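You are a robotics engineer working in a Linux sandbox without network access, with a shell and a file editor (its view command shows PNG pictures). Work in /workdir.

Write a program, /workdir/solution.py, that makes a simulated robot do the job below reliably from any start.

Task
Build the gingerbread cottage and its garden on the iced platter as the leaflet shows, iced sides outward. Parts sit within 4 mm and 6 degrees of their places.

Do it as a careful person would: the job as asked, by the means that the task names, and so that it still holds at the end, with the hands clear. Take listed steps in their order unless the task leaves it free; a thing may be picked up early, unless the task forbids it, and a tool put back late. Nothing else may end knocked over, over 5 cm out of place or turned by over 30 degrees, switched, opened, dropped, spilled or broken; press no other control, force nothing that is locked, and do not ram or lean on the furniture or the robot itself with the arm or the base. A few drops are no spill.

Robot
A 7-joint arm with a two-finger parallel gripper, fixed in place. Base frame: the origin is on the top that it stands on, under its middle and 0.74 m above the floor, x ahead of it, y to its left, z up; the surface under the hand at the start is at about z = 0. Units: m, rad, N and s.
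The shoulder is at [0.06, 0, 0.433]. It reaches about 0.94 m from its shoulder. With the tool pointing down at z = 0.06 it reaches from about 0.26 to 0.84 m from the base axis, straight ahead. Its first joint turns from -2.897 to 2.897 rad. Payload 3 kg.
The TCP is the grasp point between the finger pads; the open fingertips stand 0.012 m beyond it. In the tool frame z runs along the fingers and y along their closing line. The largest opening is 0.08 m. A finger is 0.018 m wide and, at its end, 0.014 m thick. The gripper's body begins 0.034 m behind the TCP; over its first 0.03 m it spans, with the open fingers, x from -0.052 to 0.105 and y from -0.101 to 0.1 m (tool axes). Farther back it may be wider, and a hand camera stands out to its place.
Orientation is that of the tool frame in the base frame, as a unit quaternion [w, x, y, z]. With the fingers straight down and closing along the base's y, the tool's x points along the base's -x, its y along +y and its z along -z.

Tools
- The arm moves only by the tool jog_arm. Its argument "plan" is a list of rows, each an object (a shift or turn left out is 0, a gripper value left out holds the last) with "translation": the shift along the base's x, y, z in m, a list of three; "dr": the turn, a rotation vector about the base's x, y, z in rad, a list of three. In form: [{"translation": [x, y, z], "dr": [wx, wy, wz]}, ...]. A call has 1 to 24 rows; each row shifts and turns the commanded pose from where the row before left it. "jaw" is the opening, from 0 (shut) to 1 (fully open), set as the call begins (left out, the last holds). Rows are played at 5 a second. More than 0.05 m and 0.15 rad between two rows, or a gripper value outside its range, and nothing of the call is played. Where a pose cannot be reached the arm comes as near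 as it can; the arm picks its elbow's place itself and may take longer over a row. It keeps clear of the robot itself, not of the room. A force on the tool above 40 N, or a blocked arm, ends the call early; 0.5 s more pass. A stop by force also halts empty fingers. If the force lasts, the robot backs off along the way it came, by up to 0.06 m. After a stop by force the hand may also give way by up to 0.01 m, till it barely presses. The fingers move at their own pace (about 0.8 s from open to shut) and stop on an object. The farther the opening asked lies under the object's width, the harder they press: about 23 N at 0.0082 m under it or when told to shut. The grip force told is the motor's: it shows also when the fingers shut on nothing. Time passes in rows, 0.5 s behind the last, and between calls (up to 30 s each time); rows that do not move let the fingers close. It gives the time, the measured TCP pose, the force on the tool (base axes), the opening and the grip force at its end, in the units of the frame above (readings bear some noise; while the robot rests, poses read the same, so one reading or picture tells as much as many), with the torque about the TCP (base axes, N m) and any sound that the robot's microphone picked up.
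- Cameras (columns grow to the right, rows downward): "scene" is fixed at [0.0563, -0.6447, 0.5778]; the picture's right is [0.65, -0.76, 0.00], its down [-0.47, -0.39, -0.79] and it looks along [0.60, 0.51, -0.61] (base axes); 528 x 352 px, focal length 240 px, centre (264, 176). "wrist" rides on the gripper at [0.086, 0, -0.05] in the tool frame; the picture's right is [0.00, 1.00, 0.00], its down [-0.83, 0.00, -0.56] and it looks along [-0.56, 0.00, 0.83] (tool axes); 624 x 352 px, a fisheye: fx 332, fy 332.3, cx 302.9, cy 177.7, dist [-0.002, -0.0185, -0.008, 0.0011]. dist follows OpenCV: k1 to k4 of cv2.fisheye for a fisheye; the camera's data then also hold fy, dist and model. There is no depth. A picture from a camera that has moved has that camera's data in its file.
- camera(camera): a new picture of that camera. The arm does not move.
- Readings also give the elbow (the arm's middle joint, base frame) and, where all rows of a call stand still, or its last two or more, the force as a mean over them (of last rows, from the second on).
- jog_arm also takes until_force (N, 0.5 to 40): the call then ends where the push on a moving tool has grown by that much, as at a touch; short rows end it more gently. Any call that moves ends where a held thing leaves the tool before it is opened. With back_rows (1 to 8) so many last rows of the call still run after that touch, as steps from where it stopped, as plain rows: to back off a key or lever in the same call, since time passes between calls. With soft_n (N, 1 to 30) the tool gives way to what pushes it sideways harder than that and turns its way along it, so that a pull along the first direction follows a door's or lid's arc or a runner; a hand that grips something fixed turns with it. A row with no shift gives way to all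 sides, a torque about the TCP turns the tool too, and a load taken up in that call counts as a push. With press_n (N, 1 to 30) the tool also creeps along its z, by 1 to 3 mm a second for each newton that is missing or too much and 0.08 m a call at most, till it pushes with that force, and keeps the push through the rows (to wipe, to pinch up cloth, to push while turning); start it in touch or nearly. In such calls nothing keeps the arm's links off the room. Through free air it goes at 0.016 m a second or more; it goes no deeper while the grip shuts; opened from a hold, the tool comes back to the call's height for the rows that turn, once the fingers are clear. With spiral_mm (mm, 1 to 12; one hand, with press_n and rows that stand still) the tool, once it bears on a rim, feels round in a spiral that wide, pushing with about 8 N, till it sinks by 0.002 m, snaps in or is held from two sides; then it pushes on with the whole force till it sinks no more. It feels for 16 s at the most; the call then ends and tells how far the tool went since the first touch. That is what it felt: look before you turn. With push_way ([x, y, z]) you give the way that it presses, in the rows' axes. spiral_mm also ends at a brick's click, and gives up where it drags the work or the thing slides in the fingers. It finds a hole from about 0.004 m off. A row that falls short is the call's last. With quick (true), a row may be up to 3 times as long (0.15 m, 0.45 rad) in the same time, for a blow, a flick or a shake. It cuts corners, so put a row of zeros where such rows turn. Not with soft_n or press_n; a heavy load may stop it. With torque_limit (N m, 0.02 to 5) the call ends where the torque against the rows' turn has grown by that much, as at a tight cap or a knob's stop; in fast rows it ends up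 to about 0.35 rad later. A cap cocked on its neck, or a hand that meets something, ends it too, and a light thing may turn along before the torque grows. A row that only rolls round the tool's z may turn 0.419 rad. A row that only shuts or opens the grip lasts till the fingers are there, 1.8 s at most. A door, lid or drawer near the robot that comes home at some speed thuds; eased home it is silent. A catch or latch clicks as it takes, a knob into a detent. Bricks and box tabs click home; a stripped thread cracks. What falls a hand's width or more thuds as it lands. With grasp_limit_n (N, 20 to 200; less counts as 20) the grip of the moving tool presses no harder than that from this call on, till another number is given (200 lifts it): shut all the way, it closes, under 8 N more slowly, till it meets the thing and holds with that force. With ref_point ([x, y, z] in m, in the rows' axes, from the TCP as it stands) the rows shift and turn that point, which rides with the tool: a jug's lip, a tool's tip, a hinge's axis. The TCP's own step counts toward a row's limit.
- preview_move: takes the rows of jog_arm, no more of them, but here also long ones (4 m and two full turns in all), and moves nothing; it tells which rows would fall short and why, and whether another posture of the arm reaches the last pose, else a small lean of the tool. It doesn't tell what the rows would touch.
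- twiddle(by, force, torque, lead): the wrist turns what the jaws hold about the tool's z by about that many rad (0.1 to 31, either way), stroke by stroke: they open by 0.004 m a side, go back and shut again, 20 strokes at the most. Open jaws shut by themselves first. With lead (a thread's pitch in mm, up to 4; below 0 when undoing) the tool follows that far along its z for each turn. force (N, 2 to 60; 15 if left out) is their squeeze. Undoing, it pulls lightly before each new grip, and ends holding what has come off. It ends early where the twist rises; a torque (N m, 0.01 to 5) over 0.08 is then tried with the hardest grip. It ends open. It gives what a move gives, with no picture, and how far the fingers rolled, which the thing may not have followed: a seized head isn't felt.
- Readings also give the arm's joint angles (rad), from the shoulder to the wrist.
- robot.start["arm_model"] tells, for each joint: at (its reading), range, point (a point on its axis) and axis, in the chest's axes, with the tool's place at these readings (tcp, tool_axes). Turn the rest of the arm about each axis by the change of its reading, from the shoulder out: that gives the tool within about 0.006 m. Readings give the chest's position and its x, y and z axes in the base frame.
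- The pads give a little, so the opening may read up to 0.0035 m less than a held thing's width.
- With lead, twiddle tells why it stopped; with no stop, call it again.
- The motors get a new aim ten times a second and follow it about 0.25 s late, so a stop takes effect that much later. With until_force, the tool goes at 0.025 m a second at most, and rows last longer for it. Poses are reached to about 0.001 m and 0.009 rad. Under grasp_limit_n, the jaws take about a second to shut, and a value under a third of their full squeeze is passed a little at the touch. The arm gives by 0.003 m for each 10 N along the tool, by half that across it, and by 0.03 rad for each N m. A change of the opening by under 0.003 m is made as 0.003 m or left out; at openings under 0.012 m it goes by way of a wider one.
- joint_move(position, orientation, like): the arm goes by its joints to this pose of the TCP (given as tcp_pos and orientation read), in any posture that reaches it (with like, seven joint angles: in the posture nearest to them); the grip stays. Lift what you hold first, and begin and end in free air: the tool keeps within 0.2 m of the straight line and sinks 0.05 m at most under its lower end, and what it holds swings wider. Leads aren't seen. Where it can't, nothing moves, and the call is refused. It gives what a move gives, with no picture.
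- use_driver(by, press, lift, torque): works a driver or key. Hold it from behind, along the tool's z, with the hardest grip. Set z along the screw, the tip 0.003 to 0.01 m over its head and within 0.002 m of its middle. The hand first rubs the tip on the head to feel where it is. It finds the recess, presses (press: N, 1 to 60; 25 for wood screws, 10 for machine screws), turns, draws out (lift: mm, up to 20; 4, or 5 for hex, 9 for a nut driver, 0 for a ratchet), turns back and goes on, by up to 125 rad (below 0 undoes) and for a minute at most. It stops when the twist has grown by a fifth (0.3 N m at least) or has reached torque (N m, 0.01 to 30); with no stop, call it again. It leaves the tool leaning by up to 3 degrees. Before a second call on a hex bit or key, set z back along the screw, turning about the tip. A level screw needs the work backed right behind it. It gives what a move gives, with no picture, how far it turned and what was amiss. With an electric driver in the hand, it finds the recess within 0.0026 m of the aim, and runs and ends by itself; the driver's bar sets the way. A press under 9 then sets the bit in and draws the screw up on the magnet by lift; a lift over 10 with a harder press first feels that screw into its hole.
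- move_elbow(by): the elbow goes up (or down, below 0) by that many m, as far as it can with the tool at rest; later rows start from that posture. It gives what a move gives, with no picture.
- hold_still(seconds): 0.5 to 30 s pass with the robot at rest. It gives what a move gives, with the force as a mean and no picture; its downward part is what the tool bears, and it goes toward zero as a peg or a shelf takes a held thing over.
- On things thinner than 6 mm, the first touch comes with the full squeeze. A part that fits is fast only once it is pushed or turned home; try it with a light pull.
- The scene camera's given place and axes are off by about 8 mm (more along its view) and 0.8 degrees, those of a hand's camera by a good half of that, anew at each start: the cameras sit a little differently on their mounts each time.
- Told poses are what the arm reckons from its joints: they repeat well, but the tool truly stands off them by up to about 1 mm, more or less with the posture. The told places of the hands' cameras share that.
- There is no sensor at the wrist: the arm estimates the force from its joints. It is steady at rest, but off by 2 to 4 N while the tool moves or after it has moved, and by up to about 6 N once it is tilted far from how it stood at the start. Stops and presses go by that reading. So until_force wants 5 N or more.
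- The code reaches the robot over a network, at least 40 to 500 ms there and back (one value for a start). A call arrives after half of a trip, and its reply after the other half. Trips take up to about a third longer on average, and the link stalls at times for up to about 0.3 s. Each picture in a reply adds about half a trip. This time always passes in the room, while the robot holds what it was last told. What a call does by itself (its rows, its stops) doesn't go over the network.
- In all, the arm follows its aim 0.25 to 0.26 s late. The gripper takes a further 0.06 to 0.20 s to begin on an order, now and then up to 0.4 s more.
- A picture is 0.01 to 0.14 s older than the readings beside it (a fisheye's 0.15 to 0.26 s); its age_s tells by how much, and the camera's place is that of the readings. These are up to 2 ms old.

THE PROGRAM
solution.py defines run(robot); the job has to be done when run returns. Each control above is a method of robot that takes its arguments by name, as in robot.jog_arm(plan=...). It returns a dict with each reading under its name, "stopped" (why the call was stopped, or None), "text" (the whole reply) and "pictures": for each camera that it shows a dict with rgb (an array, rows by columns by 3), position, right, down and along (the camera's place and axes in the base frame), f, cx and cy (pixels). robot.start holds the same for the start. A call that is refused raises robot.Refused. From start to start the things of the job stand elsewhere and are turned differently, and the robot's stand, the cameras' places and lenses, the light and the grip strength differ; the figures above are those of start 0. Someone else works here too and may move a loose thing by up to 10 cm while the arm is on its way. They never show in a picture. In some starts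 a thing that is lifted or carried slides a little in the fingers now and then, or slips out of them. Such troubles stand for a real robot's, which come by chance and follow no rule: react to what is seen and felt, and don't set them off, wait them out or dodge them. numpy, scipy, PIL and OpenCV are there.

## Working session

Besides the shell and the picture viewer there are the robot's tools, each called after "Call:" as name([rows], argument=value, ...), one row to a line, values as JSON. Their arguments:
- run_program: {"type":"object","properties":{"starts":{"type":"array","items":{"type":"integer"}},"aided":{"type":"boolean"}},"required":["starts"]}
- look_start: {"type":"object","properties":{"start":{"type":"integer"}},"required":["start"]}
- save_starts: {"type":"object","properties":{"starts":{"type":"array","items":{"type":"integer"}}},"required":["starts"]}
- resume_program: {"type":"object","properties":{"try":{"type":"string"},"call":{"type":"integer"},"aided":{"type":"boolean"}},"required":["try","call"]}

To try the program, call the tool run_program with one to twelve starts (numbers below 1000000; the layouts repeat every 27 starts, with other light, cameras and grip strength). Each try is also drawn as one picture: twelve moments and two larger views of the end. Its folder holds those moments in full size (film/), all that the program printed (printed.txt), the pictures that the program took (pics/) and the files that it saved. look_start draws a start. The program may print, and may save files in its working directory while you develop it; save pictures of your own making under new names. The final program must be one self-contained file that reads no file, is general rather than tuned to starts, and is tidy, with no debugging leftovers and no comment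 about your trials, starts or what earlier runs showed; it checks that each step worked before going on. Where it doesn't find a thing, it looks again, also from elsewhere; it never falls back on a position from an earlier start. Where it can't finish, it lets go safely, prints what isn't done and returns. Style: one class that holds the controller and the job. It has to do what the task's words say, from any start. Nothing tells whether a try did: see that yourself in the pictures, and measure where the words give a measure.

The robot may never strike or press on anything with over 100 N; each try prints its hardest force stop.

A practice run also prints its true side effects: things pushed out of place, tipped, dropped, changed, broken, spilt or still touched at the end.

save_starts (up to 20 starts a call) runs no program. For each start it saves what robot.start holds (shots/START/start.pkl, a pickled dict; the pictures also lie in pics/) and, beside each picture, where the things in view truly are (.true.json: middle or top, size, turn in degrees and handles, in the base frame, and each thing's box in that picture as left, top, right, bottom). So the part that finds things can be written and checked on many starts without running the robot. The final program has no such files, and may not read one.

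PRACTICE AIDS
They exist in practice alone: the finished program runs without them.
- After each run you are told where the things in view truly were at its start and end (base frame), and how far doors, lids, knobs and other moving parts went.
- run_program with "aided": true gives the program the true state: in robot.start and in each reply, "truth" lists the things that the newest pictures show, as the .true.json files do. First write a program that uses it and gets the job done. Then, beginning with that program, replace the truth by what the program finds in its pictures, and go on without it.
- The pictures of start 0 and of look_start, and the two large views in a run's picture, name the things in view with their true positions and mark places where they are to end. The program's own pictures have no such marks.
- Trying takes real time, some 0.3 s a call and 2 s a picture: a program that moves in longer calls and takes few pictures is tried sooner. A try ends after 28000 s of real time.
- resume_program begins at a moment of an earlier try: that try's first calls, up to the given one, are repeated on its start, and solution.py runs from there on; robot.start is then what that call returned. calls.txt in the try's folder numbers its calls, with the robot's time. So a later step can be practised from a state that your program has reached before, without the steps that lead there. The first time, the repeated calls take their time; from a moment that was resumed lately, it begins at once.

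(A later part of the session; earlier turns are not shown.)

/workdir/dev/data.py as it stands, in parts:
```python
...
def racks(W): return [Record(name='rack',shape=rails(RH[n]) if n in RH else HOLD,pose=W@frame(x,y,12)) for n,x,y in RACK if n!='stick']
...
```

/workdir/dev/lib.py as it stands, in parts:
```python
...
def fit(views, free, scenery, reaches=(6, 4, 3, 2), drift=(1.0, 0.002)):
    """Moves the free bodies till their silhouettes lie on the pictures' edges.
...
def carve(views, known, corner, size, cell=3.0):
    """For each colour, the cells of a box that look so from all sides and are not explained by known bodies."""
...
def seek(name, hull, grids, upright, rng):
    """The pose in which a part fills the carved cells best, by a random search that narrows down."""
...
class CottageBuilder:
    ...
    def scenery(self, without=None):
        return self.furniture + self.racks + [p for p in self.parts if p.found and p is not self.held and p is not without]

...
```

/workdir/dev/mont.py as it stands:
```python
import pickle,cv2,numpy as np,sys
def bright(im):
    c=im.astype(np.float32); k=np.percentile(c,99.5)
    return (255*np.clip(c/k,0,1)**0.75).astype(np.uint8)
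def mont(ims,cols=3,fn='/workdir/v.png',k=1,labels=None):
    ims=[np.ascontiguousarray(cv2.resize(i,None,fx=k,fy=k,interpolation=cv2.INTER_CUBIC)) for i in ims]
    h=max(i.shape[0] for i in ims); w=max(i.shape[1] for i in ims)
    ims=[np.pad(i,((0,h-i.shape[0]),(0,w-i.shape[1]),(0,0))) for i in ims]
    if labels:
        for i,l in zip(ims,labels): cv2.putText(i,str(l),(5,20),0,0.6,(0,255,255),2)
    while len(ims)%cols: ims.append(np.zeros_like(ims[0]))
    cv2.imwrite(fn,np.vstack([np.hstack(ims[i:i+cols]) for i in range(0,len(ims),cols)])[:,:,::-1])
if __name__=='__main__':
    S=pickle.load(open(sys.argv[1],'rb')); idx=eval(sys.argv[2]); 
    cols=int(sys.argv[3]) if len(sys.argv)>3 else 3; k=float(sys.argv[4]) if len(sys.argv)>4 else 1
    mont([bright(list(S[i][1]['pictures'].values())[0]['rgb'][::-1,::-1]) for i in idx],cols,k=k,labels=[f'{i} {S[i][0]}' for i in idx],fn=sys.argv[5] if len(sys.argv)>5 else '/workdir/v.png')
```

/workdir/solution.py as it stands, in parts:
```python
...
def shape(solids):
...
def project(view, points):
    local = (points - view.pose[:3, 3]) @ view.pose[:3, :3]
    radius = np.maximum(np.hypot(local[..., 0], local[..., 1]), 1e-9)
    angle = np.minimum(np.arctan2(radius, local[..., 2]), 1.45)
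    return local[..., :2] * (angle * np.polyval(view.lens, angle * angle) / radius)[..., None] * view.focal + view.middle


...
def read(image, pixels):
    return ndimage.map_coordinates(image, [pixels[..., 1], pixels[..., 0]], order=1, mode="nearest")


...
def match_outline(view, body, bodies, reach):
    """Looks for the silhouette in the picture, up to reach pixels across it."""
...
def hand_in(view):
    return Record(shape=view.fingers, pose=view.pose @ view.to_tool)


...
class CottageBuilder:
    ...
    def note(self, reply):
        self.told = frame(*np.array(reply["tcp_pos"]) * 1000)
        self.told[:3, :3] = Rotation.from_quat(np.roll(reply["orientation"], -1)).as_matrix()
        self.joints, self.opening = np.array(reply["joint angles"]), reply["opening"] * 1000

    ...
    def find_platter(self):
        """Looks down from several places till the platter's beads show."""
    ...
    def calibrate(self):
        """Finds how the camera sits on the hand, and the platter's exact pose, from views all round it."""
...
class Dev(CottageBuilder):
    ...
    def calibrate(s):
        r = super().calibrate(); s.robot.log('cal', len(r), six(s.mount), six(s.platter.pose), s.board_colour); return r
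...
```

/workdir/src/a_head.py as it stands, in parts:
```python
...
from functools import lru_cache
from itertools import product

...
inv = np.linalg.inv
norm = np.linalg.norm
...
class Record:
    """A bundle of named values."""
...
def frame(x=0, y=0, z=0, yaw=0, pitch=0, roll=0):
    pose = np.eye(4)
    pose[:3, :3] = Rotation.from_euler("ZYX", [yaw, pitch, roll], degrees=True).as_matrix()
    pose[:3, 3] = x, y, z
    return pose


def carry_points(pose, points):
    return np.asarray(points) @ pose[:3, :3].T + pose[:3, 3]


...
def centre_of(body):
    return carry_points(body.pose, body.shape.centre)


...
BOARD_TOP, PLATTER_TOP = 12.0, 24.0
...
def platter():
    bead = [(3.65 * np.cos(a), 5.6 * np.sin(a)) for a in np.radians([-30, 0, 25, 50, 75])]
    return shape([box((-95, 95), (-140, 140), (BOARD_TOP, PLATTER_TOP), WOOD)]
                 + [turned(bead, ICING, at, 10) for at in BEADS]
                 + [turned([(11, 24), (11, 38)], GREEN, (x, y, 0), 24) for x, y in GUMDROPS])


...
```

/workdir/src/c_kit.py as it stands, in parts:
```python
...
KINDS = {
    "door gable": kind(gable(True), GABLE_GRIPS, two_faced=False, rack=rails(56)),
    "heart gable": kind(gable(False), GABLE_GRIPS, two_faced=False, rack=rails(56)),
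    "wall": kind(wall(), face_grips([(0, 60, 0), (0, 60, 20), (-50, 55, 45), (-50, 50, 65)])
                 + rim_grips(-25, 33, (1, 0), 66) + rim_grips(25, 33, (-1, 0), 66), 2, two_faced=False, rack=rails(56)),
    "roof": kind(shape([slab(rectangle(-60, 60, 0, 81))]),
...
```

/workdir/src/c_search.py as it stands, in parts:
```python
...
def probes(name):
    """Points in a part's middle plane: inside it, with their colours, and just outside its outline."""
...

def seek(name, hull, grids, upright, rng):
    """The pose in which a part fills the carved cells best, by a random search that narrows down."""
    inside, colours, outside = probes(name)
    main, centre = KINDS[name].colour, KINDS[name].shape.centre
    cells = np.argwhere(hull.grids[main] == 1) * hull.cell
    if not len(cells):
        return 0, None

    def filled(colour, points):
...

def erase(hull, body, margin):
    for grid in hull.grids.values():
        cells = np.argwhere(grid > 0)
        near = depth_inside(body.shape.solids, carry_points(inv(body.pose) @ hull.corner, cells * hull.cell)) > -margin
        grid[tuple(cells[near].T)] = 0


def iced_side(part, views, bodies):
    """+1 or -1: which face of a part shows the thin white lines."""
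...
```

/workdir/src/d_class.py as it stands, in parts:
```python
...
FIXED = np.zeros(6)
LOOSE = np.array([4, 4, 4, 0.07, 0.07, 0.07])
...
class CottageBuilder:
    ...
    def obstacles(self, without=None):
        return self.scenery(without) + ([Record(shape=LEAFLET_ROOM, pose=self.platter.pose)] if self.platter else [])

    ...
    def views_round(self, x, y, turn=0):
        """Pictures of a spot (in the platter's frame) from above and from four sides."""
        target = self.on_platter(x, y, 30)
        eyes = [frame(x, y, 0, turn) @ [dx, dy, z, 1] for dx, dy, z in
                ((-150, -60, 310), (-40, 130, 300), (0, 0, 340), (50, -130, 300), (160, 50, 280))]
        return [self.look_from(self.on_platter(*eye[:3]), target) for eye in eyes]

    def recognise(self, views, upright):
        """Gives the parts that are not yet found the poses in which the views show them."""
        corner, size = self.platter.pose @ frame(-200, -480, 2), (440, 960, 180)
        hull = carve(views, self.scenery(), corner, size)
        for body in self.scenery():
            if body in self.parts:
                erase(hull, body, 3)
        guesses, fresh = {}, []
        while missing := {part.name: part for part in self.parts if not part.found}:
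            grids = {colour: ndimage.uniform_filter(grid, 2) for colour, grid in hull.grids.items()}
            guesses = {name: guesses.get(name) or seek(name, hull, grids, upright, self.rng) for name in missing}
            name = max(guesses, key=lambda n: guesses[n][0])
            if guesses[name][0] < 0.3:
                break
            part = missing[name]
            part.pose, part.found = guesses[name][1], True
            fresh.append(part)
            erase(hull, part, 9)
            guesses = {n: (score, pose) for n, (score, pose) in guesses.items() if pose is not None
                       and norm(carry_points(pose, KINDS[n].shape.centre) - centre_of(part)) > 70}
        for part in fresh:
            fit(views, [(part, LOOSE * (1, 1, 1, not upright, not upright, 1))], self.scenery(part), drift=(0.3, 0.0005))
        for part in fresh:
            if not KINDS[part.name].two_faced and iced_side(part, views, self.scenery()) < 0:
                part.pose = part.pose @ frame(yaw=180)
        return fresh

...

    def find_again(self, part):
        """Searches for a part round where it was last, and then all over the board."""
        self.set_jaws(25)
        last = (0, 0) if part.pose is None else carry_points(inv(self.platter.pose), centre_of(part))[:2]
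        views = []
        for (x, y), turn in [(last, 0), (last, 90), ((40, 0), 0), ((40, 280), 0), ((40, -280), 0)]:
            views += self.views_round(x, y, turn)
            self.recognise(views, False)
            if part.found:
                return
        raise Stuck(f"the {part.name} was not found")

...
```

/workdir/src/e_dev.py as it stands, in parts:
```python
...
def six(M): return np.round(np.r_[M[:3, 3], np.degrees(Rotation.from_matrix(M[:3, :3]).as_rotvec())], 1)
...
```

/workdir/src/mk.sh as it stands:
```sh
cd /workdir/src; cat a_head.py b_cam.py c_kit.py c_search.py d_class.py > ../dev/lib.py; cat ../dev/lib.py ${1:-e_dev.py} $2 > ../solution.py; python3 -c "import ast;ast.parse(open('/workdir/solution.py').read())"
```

```bash
cd /workdir/runs/011_start0; ls; cut -c1-220 log.txt
```

```text
calls.pkl
calls.txt
film
film.png
log.txt
pics
printed.txt
solution.py
[27 45] cal 5 [ 6.5 -0.6 -2.6 -0.2 -0.1 -0.1] [519.5 234.9  -0.    0.   -0.    0.1] [78.96007 82.6903  65.17162]
[63 110]  found heart gable [ -85.4 -285.4   11.6    0.    -0.    -0.1] 1183 0.66 true [ -85. -285.   71.] y90.0 t0
[63 110]  found candy stick [-279.  -191.5   11.    -0.     0.   -90.6] 35 0.06 true [166.  -0.  27.] y179.0 t90
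[63 110]  found roof [  79.7 -285.4   11.4    0.    -0.    -0. ] 550 0.68 true [  80. -285.   53.] y90.0 t0
[63 110]  found arched tree [-84.6 315.   11.5   0.    0.  179.2] 426 0.41 true [-84. 315.  56.] y90.0 t0
[63 110]  found wall [ 80.5 250.   12.    0.   -0.   -0.1] 847 0.58 true [ 81. 250.  45.] y90.0 t0
[63 110]  found door gable [  -5.3 -285.3   11.7    0.     0.    -0. ] 1114 0.55 true [  -5. -285.   71.] y90.0 t0
[63 110]  found forked tree [-84.8 210.2  11.3  -0.    0.   -0.3] 463 0.45 true [-84. 210.  56.] y90.0 t0
[63 110]  found yellow lollipop [  0.4 360.1  12.1   0.    0.   -0.7] 203 0.59 
[63 110]  found pink lollipop [ 80.7 359.9  12.7  -0.   -0.    0.4] 236 0.57 
[63 110]  found fence [160.3 209.9  11.9   0.   -0.  179.9] 542 0.51 true [161. 210.  31.] y90.0 t0
[63 110]  found fence [ 177.2 -301.6   15.     0.     0.   177.8] 92 0.28 true [161. 210.  31.] y90.0 t0
[63 110]  found roof [ 159.9 -285.5   11.7    0.    -0.    -0.2] 428 0.62 true [ 160. -285.   53.] y90.0 t0
[63 110]  found wall [  0.1 250.2  11.4  -0.   -0.   -0.2] 932 0.6 true [  1. 250.  45.] y90.0 t0
[63 110] recognise 15 True 16.8
[63 110] plan door gable grip [ 0.  0. 98.] [ 0.  0. -1.] [1. 0. 0.] goal [ 13. -45.  24.   0.   0.   0.] 0.6
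[68 138]  meas door gable [  -5.3 -285.4   11.2   -0.1   -0.2   -0. ] d [ 0.  -0.1 -0.5 -0.1 -0.2 -0. ] 392 0.84 arm [-0.4 -0.1  0.1] true [  -5. -285.   71.] y90.0 t0
[84 164]  release [ 13.7 -45.   24.6  -0.1  -0.2   0. ] [-0.8, -2.5, 0.2] arm [-0.   0.1  0. ] 380 true [ 13. -45.  85.] y90.0 t0
[90 172]  meas door gable [ 12.8 -44.6  23.4   0.1  -0.4  -0.1] d [-0.9  0.4 -1.2  0.2 -0.2 -0.1] 362 0.64 arm [0.1 0.4 0.3] true [ 13. -45.  83.] y90.0 t0
[90 172] plan heart gable grip [ 0.  0. 98.] [ 0.  0. -1.] [1. 0. 0.] goal [-63. -45.  24.   0.  -0. 180.] 0.7
[94 182]  meas heart gable [ -85.3 -285.2   11.2    0.    -0.2    0. ] d [ 0.1  0.2 -0.4  0.  -0.2  0.1] 326 0.86 arm [-0.1 -0.1  0.1] true [ -85. -285.   71.] y90.0 t0
[114 214]  release [-62.9 -44.5  24.2  -0.2   0.1 179.8] [0.0, -0.5, 0.4] arm [-0.2  0.   0.1] 264 true [-64. -45.  84.] y-90.0 t0
[120 223]  meas heart gable [-63.5 -45.8  23.2  -0.2   0.7 180. ] d [ 0.6  1.2 -1.   0.4 -0.   0.2] 329 0.72 arm [-0.2  0.2 -0.5] true [-63. -45.  83.] y-90.0 t0
[120 223] plan wall grip [ 0.  0. 60.] [ 0.  0. -1.] [1. 0. 0.] goal [-25.  -5.  24.  -0.   0.  90.] 0.2
[129 238]  meas wall [  0.4 249.9  11.4   0.2  -0.3  -0.2] d [ 0.3 -0.3  0.   0.2 -0.3 -0.1] 300 0.77 arm [-0.6  0.4 -0.4] true [  1. 250.  45.] y90.0 t0
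[149 279]  release [-24.8  -5.   24.5   0.    0.1  90.1] [-0.8, -1.3, -0.1] arm [-0.2  0.1 -0.2] 307 true [-25.  -6.  58.] y-180.0 t0
[155 287]  meas wall [-25.8  -5.2  24.    0.4  -0.1  90.1] d [-0.2  1.  -0.5  0.1 -0.4  0. ] 181 0.82 arm [-0.3  0.1 -0.4] true [-25.  -6.  57.] y-180.0 t0
[155 287] plan wall grip [ 0.  0. 60.] [ 0.  0. -1.] [1. 0. 0.] goal [-25. -85.  24.   0.   0. -90.] 0.3
[164 302]  meas wall [ 79.8 249.7  11.2  -0.1  -0.1   0.1] d [-0.7 -0.3 -0.8 -0.1 -0.1  0.2] 335 0.85 arm [0.4 0.6 0.5] true [ 81. 250.  45.] y90.0 t0
[184 343]  release [-25.8 -85.1  24.5  -0.2   0.2 -89.8] [-0.6, -0.6, 0.5] arm [ 0.9 -0.2  0.9] 265 true [-26. -86.  58.] y0.0 t0
[192 355]  meas wall [-26.1 -85.2  23.3   0.2   0.3 -89.7] d [ 0.1 -0.4 -1.2  0.2  0.3  0.1] 177 0.92 arm [ 0.3  0.4 -0. ] true [-26. -86.  57.] y0.0 t0
[192 355] plan roof grip [ 0.  0. 73.] [ 0.  0. -1.] [1. 0. 0.] goal [ -25.  -105.8   86.8  -35.2  -35.2  -84.9] 0.6
[198 370]  meas roof [  79.6 -285.5   11.4   -0.    -0.2    0. ] d [-0.1 -0.1 -0.  -0.  -0.2  0. ] 199 0.86 arm [0.4 0.2 0.3] true [  80. -285.   53.] y90.0 t0
[217 405]  release [ -24.7 -105.7   87.5  -35.1  -35.3  -84.9] [0.4, -1.7, 5.8] arm [0.2 0.1 0.4] 59 true [-25. -77. 116.] y0.0 t45
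[225 416]  meas roof [ -25.1 -105.2   87.4  -35.9  -35.6  -85. ] d [-0.4 -0.5  0.3 -0.4 -0.6 -0.1] 167 0.78 arm [-0.1 -0.3 -0.2] true [-25. -78. 115.] y0.0 t45
[225 416] plan roof grip [  0. -59.  55.] [ 0.    0.67 -0.74] [1. 0. 0.] goal [-25.   15.8  86.8  35.2 -35.2  84.9] 0.7
[234 433]  meas roof [ 159.4 -285.    10.7    0.3   -0.1   -0.3] d [-0.4  0.5 -1.   0.3 -0.1 -0.2] 143 0.88 arm [ 0.3  0.4 -0. ] true [ 160. -285.   53.] y90.0 t0
[253 466]  release [-25.3  15.6  86.6  35.2 -35.2  84.9] [3.1, 0.7, 2.3] arm [-0.5  0.9  0. ] 89 true [-25. -15. 117.] y180.0 t45
[259 475]  meas roof [-26.4  15.   86.7  35.  -35.2  84.8] d [-0.4  1.1  0.5 -0.2  0.1 -0.1] 78 0.57 arm [-0.3  0.4 -0.3] true [-25. -13. 115.] y180.0 t45
[260 477] end 619
```

```bash
cd /workdir/dev; cat > rp.py <<'E'
import sys,pickle,time,glob
exec(open('/workdir/solution.py').read())
from mont import mont,bright
np.set_printoptions(precision=2,suppress=True,linewidth=200)
def load(run):
    f=open(glob.glob(f'/workdir/runs/{run}*/calls.pkl')[0],'rb'); out=[]
    while True:
        try: out.append(pickle.load(f))
        except EOFError: return out
def things(tr): return tr if isinstance(tr,list) else tr['things']
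def rebuild(C,upto=None):
    """builder with calibration from the first calls; returns builder and {call index: view}"""
    class R:
        start=C[0][2]; Refused=Exception
    b=CottageBuilder(R); cams=[i for i,c in enumerate(C) if c[0]=='camera']; st={'k':0}
    def prev(i):
        while C[i][0]=='camera' or isinstance(C[i][2],str): i-=1
        return C[i][2]
    def cam(camera):
        return C[st['i']][2]
    R.camera=staticmethod(cam); look0=b.look
    def at(i):
        st['i']=i; b.note(prev(i)); return look0()
    def look():
        st['k']+=1; return at(cams[st['k']-1])
    b.look=look; b.travel=lambda *a,**k:None; b.follow=lambda *a,**k:True; b.set_jaws=lambda *a:None
    b.find_platter(); b.cal=b.calibrate(); b.at=at; b.cams=cams; b.st=st
    return b
def overlay(v,bodies,scen=[],k=3,crop=None,reach=3,pad=12):
    im=cv2.resize(bright(v.rgb),None,fx=k,fy=k,interpolation=cv2.INTER_CUBIC); allp=[]
    for b in bodies:
        s=match_outline(v,b,scen+bodies+[hand_in(v)],reach); allp.append(s.all)
        for p in s.all: cv2.circle(im,tuple(np.round((p+.5)*k-.5).astype(int)),1,(0,0,255),-1)
        for p,o in zip(project(v,s.points),s.offset): cv2.circle(im,tuple(np.round((p+.5)*k-.5).astype(int)),1,(0,255,255) if abs(o)<0.7 else (255,0,255) if o>0 else (255,255,0),-1)
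    if crop is None:
        a=np.concatenate(allp); crop=np.r_[np.maximum(a.min(0)-pad,0),a.max(0)+pad].astype(int) if len(a) else (0,0,50,50)
    return im[crop[1]*k:crop[3]*k,crop[0]*k:crop[2]*k][::-1,::-1]
def pack(ims,width=1900,fn='/workdir/v.png'):
    rows=[[]]
    for i in ims:
        if sum(j.shape[1]+4 for j in rows[-1])+i.shape[1]>width and rows[-1]: rows.append([])
        rows[-1].append(i)
    out=[]
    for r in rows:
        h=max(i.shape[0] for i in r); o=np.hstack([np.pad(i,((0,h-i.shape[0]+4),(0,4),(0,0))) for i in r])[:,:width]; out.append(np.pad(o,((0,0),(0,width-o.shape[1]),(0,0))))
    cv2.imwrite(fn,np.vstack(out)[:,:,::-1])
def pics(C,idx,cols=3,k=1): mont([bright(C[i][2]['pictures']['wrist']['rgb'][::-1,::-1]) for i in idx],cols,k=k,labels=idx)
E
cat > t10.py <<'E'
exec(open('rp.py').read())
C=load('011'); cams=[i for i,c in enumerate(C) if c[0]=='camera']; print(cams); pics(C,cams[:16],4,0.75)
E
python3 t10.py; nproc; free -g | head -2; df -h /workdir | tail -1; du -sh ../runs/011*
```

```text
[3, 5, 12, 19, 23, 27, 31, 37, 43, 46, 49, 52, 55, 57, 60, 63, 66, 68, 76, 79, 88, 90, 92, 94, 105, 109, 118, 120, 127, 129, 138, 142, 153, 155, 162, 164, 173, 177, 190, 192, 196, 198, 207, 211, 221, 225, 232, 234, 243, 247, 257, 259]
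2
               total        used        free      shared  buff/cache   available
Mem:               3           0           3           0           0           3
/dev/vda        252G  2.0G   80G   3% /
54M	../runs/011_start0
```

View /workdir/v.png

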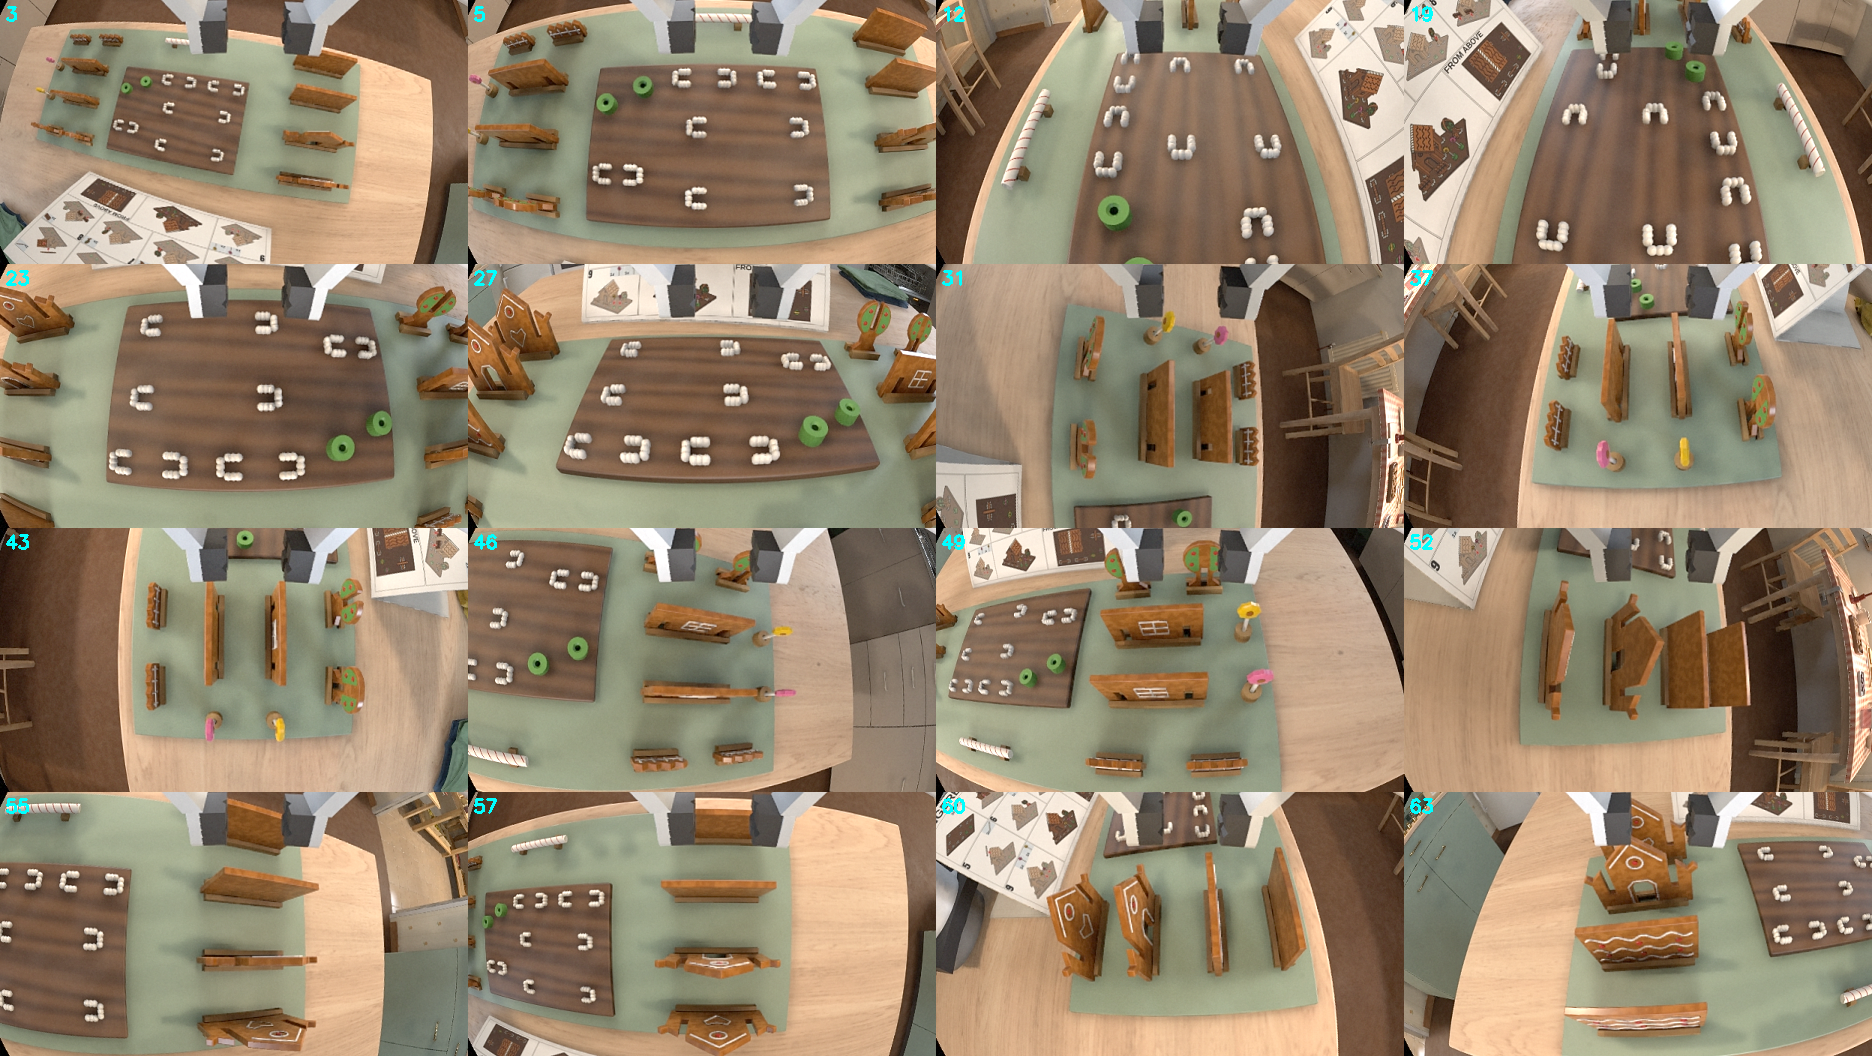

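```bash
cd /workdir/dev; cat > t10.py <<'E'
exec(open('rp.py').read())
C=load('011'); b=rebuild(C); views=b.cal+[b.at(i) for i in b.cams[6:16]]
t=time.time()
corner, size = b.platter.pose @ frame(-200, -480, 2), (440, 960, 180)
hull = carve(views, b.scenery(), corner, size); print(time.time()-t)
ims=[]
for c,g in hull.grids.items():
    top=np.clip(g.sum(2)/10,0,1); side=np.clip(g.sum(0)/4,0,1).T[::-1]
    ims.append(cv2.resize((np.vstack([top,side])*255).astype(np.uint8)[...,None].repeat(3,2),None,fx=2.9,fy=2.9,interpolation=0))
pack(ims)
grids = {colour: ndimage.uniform_filter(grid, 2) for colour, grid in hull.grids.items()}
for n in KINDS:
    for k in range(2):
        s,p=seek(n,hull,grids,True,b.rng); print(n,round(s,2),six(inv(b.platter.pose)@p))
E
python3 t10.py
```

```text
5.235475540161133
door gable 0.67 [ -84.5 -283.5   14.     0.     0.    -1.5]
door gable 0.66 [ -84.4 -284.2   14.    -0.     0.    -2.7]
heart gable 0.77 [ -85.6 -283.5   14.    -0.    -0.   177.1]
heart gable 0.77 [ -85.4 -283.6   14.    -0.    -0.   175.7]
wall 0.62 [ 82.7 251.4  14.    0.   -0.    1.6]
wall 0.62 [ 82.5 251.1  14.   -0.    0.    1.9]
roof 0.71 [  82.9 -285.4   14.    -0.     0.     1.5]
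roof 0.71 [  82.9 -283.5   14.     0.    -0.     2.2]
candy stick 0.73 [-267.5 -195.6   14.    -0.     0.    89.2]
candy stick 0.73 [-277.9 -194.9   14.     0.     0.   -88.6]
forked tree 0.59 [-85.  209.   14.   -0.   -0.  174.5]
forked tree 0.59 [-83.7 211.4  14.   -0.   -0.  174.9]
arched tree 0.67 [-82.6 313.5  14.    0.    0.  175.2]
arched tree 0.67 [-81.7 313.5  14.   -0.   -0.  178.3]
fence 0.62 [ -81.  -256.    14.     0.    -0.    17.1]
fence 0.61 [ -80.8 -256.1   14.     0.     0.    16.1]
yellow lollipop 0.44 [  0.6 361.   14.   -0.    0.    5.7]
yellow lollipop 0.44 [  0.9 361.4  14.   -0.   -0.   -7.7]
pink lollipop 0.42 [ 82.1 361.9  14.   -0.   -0.    7.8]
pink lollipop 0.42 [ 82.1 361.9  14.   -0.    0.    8.1]
```

View /workdir/v.png

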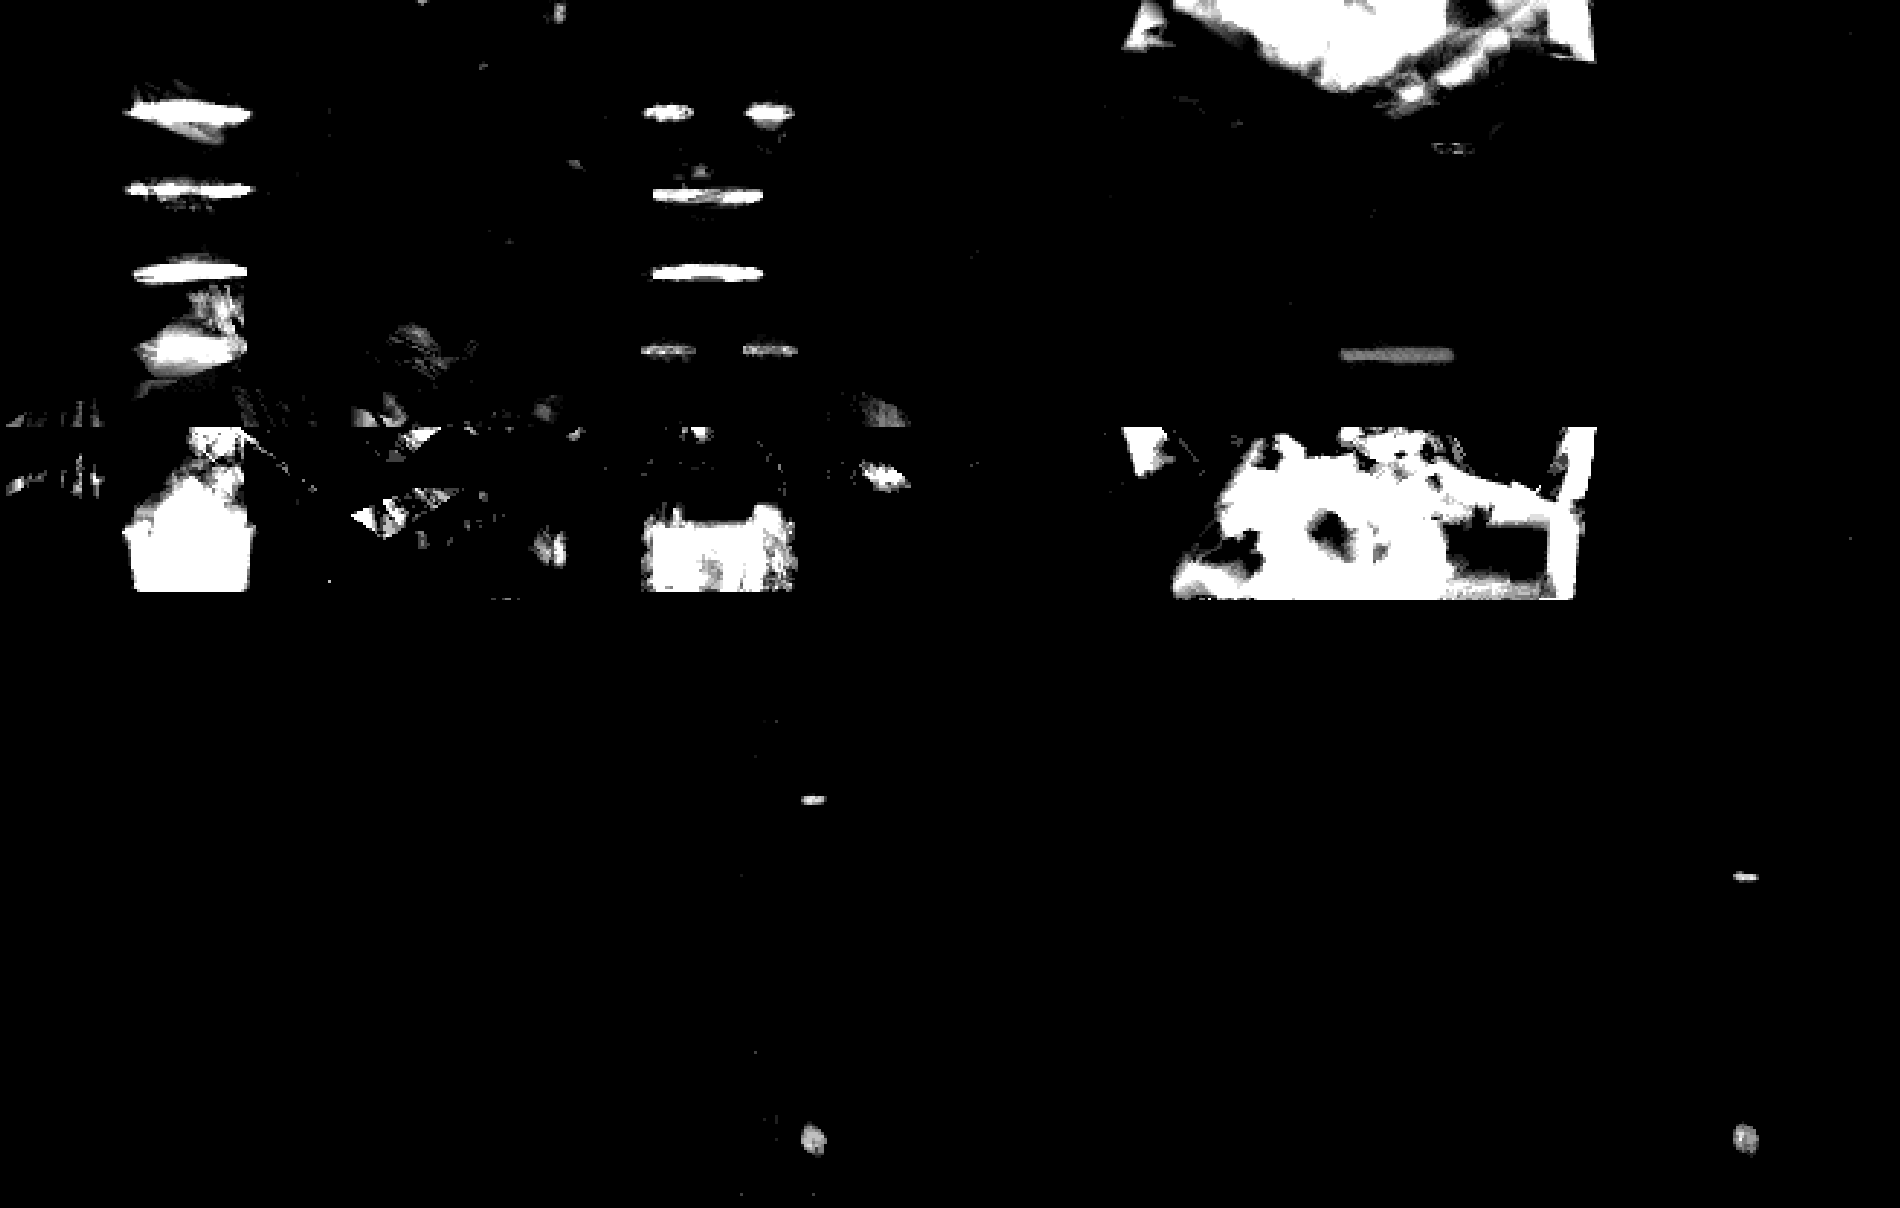

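```bash
cd /workdir; python3 - <<'E'
import re
s=open('src/c_search.py').read()
a=s.index('def seek('); b=s.index('def erase(')
s=s[:a]+'''def seek(name, hull, upright, rng, tried=()):
    """The pose in which a part fills the carved cells best, other than the tried ones: a random search that narrows down."""
    inside, colours, outside = probes(name)
    main, centre = KINDS[name].colour, KINDS[name].shape.centre
    grids = {colour: ndimage.uniform_filter(hull.grids[colour], 2, origin=-1) for colour in np.unique(colours)}
    cells = np.argwhere(hull.grids[main] == 1) * hull.cell
    if not len(cells):
        return 0, None

    def filled(colour, points):
        index = (points / hull.cell).astype(int)
        return grids[colour][tuple(np.clip(index[..., k], 0, grids[colour].shape[k] - 1) for k in range(3))].mean(1)

    def rate(turns, places):
        at = lambda points: np.einsum("nij,pj->npi", turns, points - centre, optimize=True) + places[:, None]
        score = np.mean([filled(c, at(inside[colours == c])) for c in grids], axis=0) - filled(main, at(outside))
        for pose in (inv(hull.corner) @ pose for pose in tried):
            alike = (abs(turns[:, :, 0] @ pose[:3, 0]) > 0.95) & (turns[:, :, 2] @ pose[:3, 2] > 0.95)
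            score[alike & (norm(places - carry_points(pose, centre), axis=1) < 20)] = -1
        return score

    count, free = 20000, not upright
    angles = np.c_[rng.uniform(0, 360, count), rng.choice([0, 90, -90, 45, -45], count) + rng.normal(0, 15, count),
                   rng.choice([0, 0, 0, 45, -45, 90, -90, 180], count)]
    turns = Rotation.from_euler("ZYX", angles * (1, free, free), degrees=True)
    places = cells[rng.integers(len(cells), size=count)] - turns.apply(rng.choice(inside[colours == main], count) - centre)
    in_rack = upright and KINDS[name].rack is not None
    if in_rack:
        places[:, 2] = centre[2] + BOARD_TOP
    for spread in np.geomspace(6, 0.7, 12):
        scores = rate(turns.as_matrix(), places)
        order = np.argsort(-scores)
        distinct = order[np.sort(np.unique(np.round(places[order] / (4 * spread)), axis=0, return_index=True)[1])]
        parents = np.repeat(distinct[:50], 40)
        noise = rng.normal(0, spread, (len(parents), 6)) * [1, 1, not in_rack, free, free, 1]
        noise[::40] = 0
        turns = Rotation.from_rotvec(noise[:, 3:] / KINDS[name].shape.radius) * turns[parents]
        places = places[parents] + noise[:, :3]
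    pose = frame(*places[0])
    pose[:3, :3] = turns[0].as_matrix()
    return scores.max(), hull.corner @ pose @ frame(*-centre)


'''+s[b:]
open('src/c_search.py','w').write(s)
s=open('src/d_class.py').read()
a=s.index('    def recognise('); b=s.index('    def find_again(')
s=s[:a]+'''    def best_fit(self, part, hull, guess, views, upright):
        """Fits a part to the views from a guess and from its rivals, and keeps the pose that matches best."""
        guesses, fits = [guess], []
        while len(guesses) < (3 if upright else 6):
            score, pose = seek(part.name, hull, upright, self.rng, [pose for _, pose in guesses])
            if score < 0.7 * guess[0]:
                break
            guesses.append((score, pose))
        for _, part.pose in guesses:
            fit(views, [(part, LOOSE * (1, 1, 1, not upright, not upright, 1))], self.scenery(part), (8, 6, 4, 3, 2), (0, 0))
            fits.append((part.matched * part.share, part.share, part.pose))
        _, part.share, part.pose = max(fits, key=lambda found: found[0])

    def recognise(self, views, upright):
        """Gives the parts that are not yet found the poses in which the views show them."""
        hull = carve(views, self.scenery(), self.platter.pose @ frame(-200, -480), (440, 960, 180))
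        for body in self.obstacles()[len(self.furniture):]:
            erase(hull, body, 3)
        missing, guesses, fresh = [part for part in self.parts if not part.found], {}, []
        while missing:
            guesses = {name: guesses.get(name) or seek(name, hull, upright, self.rng) for name in dict.fromkeys(p.name for p in missing)}
            promising = [k for k, part in enumerate(missing) if guesses[part.name][0] > 0.25]
            if not promising:
                break
            part = missing.pop(max(promising, key=lambda k: guesses[missing[k].name][0] * missing[k].shape.radius ** 0.5))
            self.best_fit(part, hull, guesses[part.name], views, upright)
            if part.share > 0.3:
                part.found = True
                fresh.append(part)
                erase(hull, part, 9)
                guesses = {name: (score, pose) for name, (score, pose) in guesses.items() if pose is not None
                           and norm(carry_points(pose, KINDS[name].shape.centre) - centre_of(part)) > 70}
        for first, second in combinations(fresh, 2):
            if first.name != second.name and abs(first.shape.radius - second.shape.radius) < 1:
                self.tell_apart(first, second, views)
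        for part in fresh:
            if not KINDS[part.name].two_faced and iced_side(part, views, self.scenery()) < 0:
                part.pose = part.pose @ frame(yaw=180)
        return fresh

    def tell_apart(self, first, second, views):
        """Lets two parts of like outline change places if the views match better so."""
        matches = []
        for _ in range(2):
            fit(views, [(first, FIXED), (second, FIXED)], [b for b in self.scenery(first) if b is not second], ())
            matches.append((first.matched + second.matched, first.pose, second.pose))
            first.pose, second.pose = second.pose, first.pose
        _, first.pose, second.pose = max(matches, key=lambda match: match[0])

    def survey(self, views):
        """Finds every part of the kit on the board."""
        self.parts = [Record(name=name, shape=sort.shape, pose=None, found=False, place=None)
                      for name, sort in KINDS.items() for _ in range(sort.count)]
        for turn in (0, 90):
            views = views + self.views_round(40, 280, turn) + self.views_round(40, -280, turn)
            for upright in (True, True, False):
                for part in self.recognise(views, upright):
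                    if upright and KINDS[part.name].rack:
                        self.racks.append(Record(shape=KINDS[part.name].rack, pose=part.pose.copy(), name=part.name))
                if all(part.found for part in self.parts):
                    return

'''+s[b:]
open('src/d_class.py','w').write(s)
s=open('src/a_head.py').read().replace('from itertools import product','from itertools import combinations, product'); open('src/a_head.py','w').write(s)
E
sh src/mk.sh; cd dev; cat > t10.py <<'E'
exec(open('rp.py').read())
C=load(sys.argv[1]); b=rebuild(C); views=b.cal+[b.at(i) for i in b.cams[b.st['k']:b.st['k']+10]]
b.views_round=lambda *a:[]
ta=b.tell_apart
def ta2(f,s,v):
    ta(f,s,v); m=f.matched+s.matched; fit(v,[(f,FIXED),(s,FIXED)],[x for x in b.scenery(f) if x is not s],()); print(f.name,s.name,m,f.matched+s.matched)
b.tell_apart=ta2
bf=b.best_fit
def bf2(p,h,g,v,u): bf(p,h,g,v,u); print('  ',p.name,round(g[0],2),round(p.share,2),six(inv(b.platter.pose)@p.pose))
b.best_fit=bf2
t=time.time(); b.survey(views); print(time.time()-t)
for p in b.parts: print(p.name,p.found,six(inv(b.platter.pose)@p.pose),round(p.share,2))
E
python3 t10.py 011
```

```text
   heart gable 0.78 0.64 [ -85.4 -285.4   11.6   -0.    -0.    -0. ]
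   candy stick 0.89 0.75 [165.4   0.2  21.5   0.   -0.   -0.2]
   roof 0.74 0.6 [  79.7 -285.3   11.9   -0.    -0.     0. ]
   door gable 0.62 0.54 [  -5.4 -285.3   11.7    0.    -0.     0. ]
   wall 0.66 0.59 [ 80.5 250.1  12.   -0.   -0.   -0.1]
   arched tree 0.66 0.39 [-84.7 315.   11.4  -0.    0.  179.5]
   forked tree 0.58 0.45 [-84.8 210.   11.3  -0.    0.   -0.2]
   roof 0.42 0.57 [ 159.6 -285.1   11.9   -0.     0.    -0.1]
   wall 0.39 0.57 [  0.2 250.1  11.6   0.   -0.   -0.1]
   fence 0.44 0.49 [160.4 210.1  12.1   0.   -0.   -0.1]
   yellow lollipop 0.42 0.59 [  0.5 360.   12.3  -0.    0.   -1.7]
   fence 0.43 0.55 [160.6 315.1  12.   -0.   -0.  179.7]
   pink lollipop 0.41 0.57 [ 80.7 359.8  12.5  -0.    0.   -3.5]
heart gable door gable 2228 2292
arched tree forked tree 772 872
fence yellow lollipop 43 745
fence pink lollipop 32 785
yellow lollipop fence 44 638
yellow lollipop pink lollipop 99 446
fence pink lollipop 33 678
25.262662410736084
door gable True [  -5.4 -285.3   11.7    0.    -0.     0. ] 0.54
heart gable True [ -85.4 -285.4   11.6   -0.    -0.    -0. ] 0.66
wall True [ 80.5 250.1  12.   -0.   -0.   -0.1] 0.59
wall True [  0.2 250.1  11.6   0.   -0.   -0.1] 0.57
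roof True [  79.7 -285.3   11.9   -0.    -0.     0. ] 0.6
roof True [ 159.6 -285.1   11.9   -0.     0.    -0.1] 0.57
candy stick True [165.4   0.2  21.5   0.   -0.   -0.2] 0.75
forked tree True [-84.8 210.   11.3  -0.    0.   -0.2] 0.45
arched tree True [-84.7 315.   11.4  -0.    0.  179.5] 0.4
fence True [160.4 210.1  12.1   0.   -0.   -0.1] 0.49
fence True [160.6 315.1  12.   -0.   -0.  179.7] 0.55
yellow lollipop True [  0.5 360.   12.3  -0.    0.   -1.7] 0.59
pink lollipop True [ 80.7 359.8  12.5  -0.    0.   -3.5] 0.57
```

```bash
cd /workdir; python3 - <<'E'
s=open('src/d_class.py').read()
s=s.replace("if first.name != second.name and abs(first.shape.radius - second.shape.radius) < 1:","if first.name != second.name and first.name.split()[-1] == second.name.split()[-1]:")
open('src/d_class.py','w').write(s)
E
sh src/mk.sh
```

```text
(no output)
```

Call:
run_program(starts=[2,4,1], aided=true)

```text
start 2: the program ran to its end; ended at 431 s after 244 calls; force stops 0; side effects: gc roof1 is still touched; picture: runs/012_start2/film.png
truly, at the start (base frame, m): gingerbread door gable middle [0.515, -0.1, 0.071], turned 90.0 degrees; gingerbread heart gable middle [0.435, -0.1, 0.071], turned 90.0 degrees; gingerbread wall middle [0.52, 0.435, 0.045], turned 90.0 degrees; gingerbread wall middle [0.6, 0.435, 0.045], turned 90.0 degrees; gingerbread roof middle [0.6, -0.1, 0.053], turned 90.0 degrees; gingerbread roof middle [0.68, -0.1, 0.053], turned 90.0 degrees; striped candy stick middle [0.685, 0.185, 0.027], turned 179.0 degrees; forked gingerbread tree middle [0.435, 0.395, 0.056], turned 90.0 degrees; arched gingerbread tree middle [0.435, 0.5, 0.056], turned 90.0 degrees; gingerbread fence middle [0.68, 0.395, 0.031], turned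 90.0 degrees; gingerbread fence middle [0.68, 0.5, 0.031], turned 90.0 degrees; yellow flower lollipop middle [0.52, 0.545, 0.046], turned 90.0 degrees; pink flower lollipop middle [0.6, 0.545, 0.046], turned 90.0 degrees; iced platter middle [0.52, 0.185, 0.025], turned 90.0 degrees; gingerbread cottage leaflet middle [0.252, 0.15, 0.133], turned 93.0 degrees; green pastry board middle [0.56, 0.185, 0.014], turned 90.0 degrees
truly, at the end (base frame, m): gingerbread door gable middle [0.512, 0.141, 0.08], turned 90.0 degrees; gingerbread heart gable middle [0.397, 0.124, 0.025], turned -54.0 degrees; gingerbread wall middle [0.375, 0.17, 0.064], turned -1.0 degrees; gingerbread wall middle [0.6, 0.435, 0.045], turned 90.0 degrees; gingerbread roof middle [0.6, -0.1, 0.053], turned 90.0 degrees; gingerbread roof middle [0.492, 0.101, 0.142], turned 0.0 degrees; striped candy stick middle [0.685, 0.185, 0.027], turned -180.0 degrees; forked gingerbread tree middle [0.435, 0.395, 0.056], turned 90.0 degrees; arched gingerbread tree middle [0.435, 0.5, 0.056], turned 90.0 degrees; gingerbread fence middle [0.68, 0.395, 0.031], turned 90.0 degrees; iced platter middle [0.52, 0.185, 0.025], turned 90.0 degrees; green pastry board middle [0.56, 0.185, 0.014], turned 90.0 degrees; gingerbread cottage leaflet middle [0.252, 0.15, 0.133], turned 93.0 degrees
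EXC

start 4: the program ran to its end; ended at 904 s after 553 calls; force stops 0; side effects: none; picture: runs/012_start4/film.png
truly, at the start (base frame, m): gingerbread door gable middle [0.293, -0.294, 0.071], turned 45.0 degrees; gingerbread heart gable middle [0.237, -0.237, 0.071], turned 45.0 degrees; gingerbread wall middle [0.675, 0.081, 0.045], turned 45.0 degrees; gingerbread wall middle [0.732, 0.025, 0.045], turned 45.0 degrees; gingerbread roof middle [0.353, -0.354, 0.053], turned 45.0 degrees; gingerbread roof middle [0.41, -0.41, 0.053], turned 45.0 degrees; striped candy stick middle [0.615, -0.212, 0.027], turned 134.0 degrees; forked gingerbread tree middle [0.587, 0.113, 0.056], turned 45.0 degrees; arched gingerbread tree middle [0.661, 0.187, 0.056], turned 45.0 degrees; gingerbread fence middle [0.76, -0.06, 0.031], turned 45.0 degrees; gingerbread fence middle [0.834, 0.014, 0.031], turned 45.0 degrees; yellow flower lollipop middle [0.753, 0.159, 0.046], turned 45.0 degrees; pink flower lollipop middle [0.81, 0.102, 0.046], turned 45.0 degrees; iced platter middle [0.498, -0.096, 0.025], turned 45.0 degrees; green pastry board middle [0.527, -0.124, 0.014], turned 45.0 degrees; gingerbread cottage leaflet middle [0.333, 0.111, 0.133], turned 45.0 degrees
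truly, at the end (base frame, m): gingerbread door gable middle [0.475, -0.137, 0.083], turned 45.0 degrees; gingerbread heart gable middle [0.422, -0.083, 0.083], turned -135.0 degrees; gingerbread wall middle [0.476, -0.081, 0.057], turned 135.0 degrees; gingerbread wall middle [0.421, -0.138, 0.057], turned -45.0 degrees; gingerbread roof middle [0.425, -0.132, 0.115], turned -45.0 degrees; gingerbread roof middle [0.471, -0.087, 0.115], turned 135.0 degrees; striped candy stick middle [0.448, -0.109, 0.149], turned 45.0 degrees; forked gingerbread tree middle [0.54, 0.004, 0.068], turned 45.0 degrees; arched gingerbread tree middle [0.539, 0.003, 0.068], turned 135.0 degrees; gingerbread fence middle [0.553, -0.144, 0.043], turned -135.0 degrees; gingerbread fence middle [0.482, -0.214, 0.043], turned 45.0 degrees; yellow flower lollipop middle [0.594, -0.084, 0.058], turned 45.0 degrees; pink flower lollipop middle [0.61, -0.04, 0.058], turned 45.0 degrees; green pastry board middle [0.527, -0.124, 0.014], turned 45.0 degrees; iced platter middle [0.498, -0.096, 0.025], turned 45.0 degrees; gingerbread cottage leaflet middle [0.333, 0.111, 0.133], turned 45.0 degrees

start 1: the program ran to its end; ended at 302 s after 166 calls; force stops 0; side effects: none; picture: runs/012_start1/film.png
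truly, at the start (base frame, m): gingerbread door gable middle [0.415, 0.05, 0.071], turned 90.0 degrees; gingerbread heart gable middle [0.335, 0.05, 0.071], turned 90.0 degrees; gingerbread wall middle [0.42, 0.585, 0.045], turned 90.0 degrees; gingerbread wall middle [0.5, 0.585, 0.045], turned 90.0 degrees; gingerbread roof middle [0.5, 0.05, 0.053], turned 90.0 degrees; gingerbread roof middle [0.58, 0.05, 0.053], turned 90.0 degrees; striped candy stick middle [0.585, 0.335, 0.027], turned 179.0 degrees; forked gingerbread tree middle [0.335, 0.545, 0.056], turned 90.0 degrees; arched gingerbread tree middle [0.335, 0.65, 0.056], turned 90.0 degrees; gingerbread fence middle [0.58, 0.545, 0.031], turned 90.0 degrees; gingerbread fence middle [0.58, 0.65, 0.031], turned 90.0 degrees; yellow flower lollipop middle [0.42, 0.695, 0.046], turned 90.0 degrees; pink flower lollipop middle [0.5, 0.695, 0.046], turned 90.0 degrees; iced platter middle [0.42, 0.335, 0.025], turned 90.0 degrees; green pastry board middle [0.46, 0.335, 0.014], turned 90.0 degrees; gingerbread cottage leaflet middle [0.156, 0.447, 0.133], turned 89.0 degrees
truly, at the end (base frame, m): gingerbread door gable middle [0.434, 0.29, 0.083], turned 90.0 degrees; gingerbread heart gable middle [0.319, 0.22, 0.027], turned -170.0 degrees; gingerbread wall middle [0.42, 0.585, 0.045], turned 90.0 degrees; gingerbread wall middle [0.5, 0.585, 0.045], turned 90.0 degrees; gingerbread roof middle [0.5, 0.05, 0.053], turned 90.0 degrees; gingerbread roof middle [0.58, 0.05, 0.053], turned 90.0 degrees; striped candy stick middle [0.585, 0.335, 0.027], turned -180.0 degrees; forked gingerbread tree middle [0.335, 0.545, 0.056], turned 90.0 degrees; arched gingerbread tree middle [0.335, 0.65, 0.056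], turned 90.0 degrees; gingerbread fence middle [0.58, 0.545, 0.031], turned 90.0 degrees; gingerbread fence middle [0.58, 0.65, 0.031], turned 90.0 degrees; yellow flower lollipop middle [0.42, 0.695, 0.046], turned 90.0 degrees; pink flower lollipop middle [0.5, 0.695, 0.046], turned 90.0 degrees; iced platter middle [0.42, 0.335, 0.025], turned 90.0 degrees; green pastry board middle [0.46, 0.335, 0.014], turned 90.0 degrees; gingerbread cottage leaflet middle [0.156, 0.447, 0.133], turned 89.0 degrees
Not done: the heart gable does not sit in its place
```

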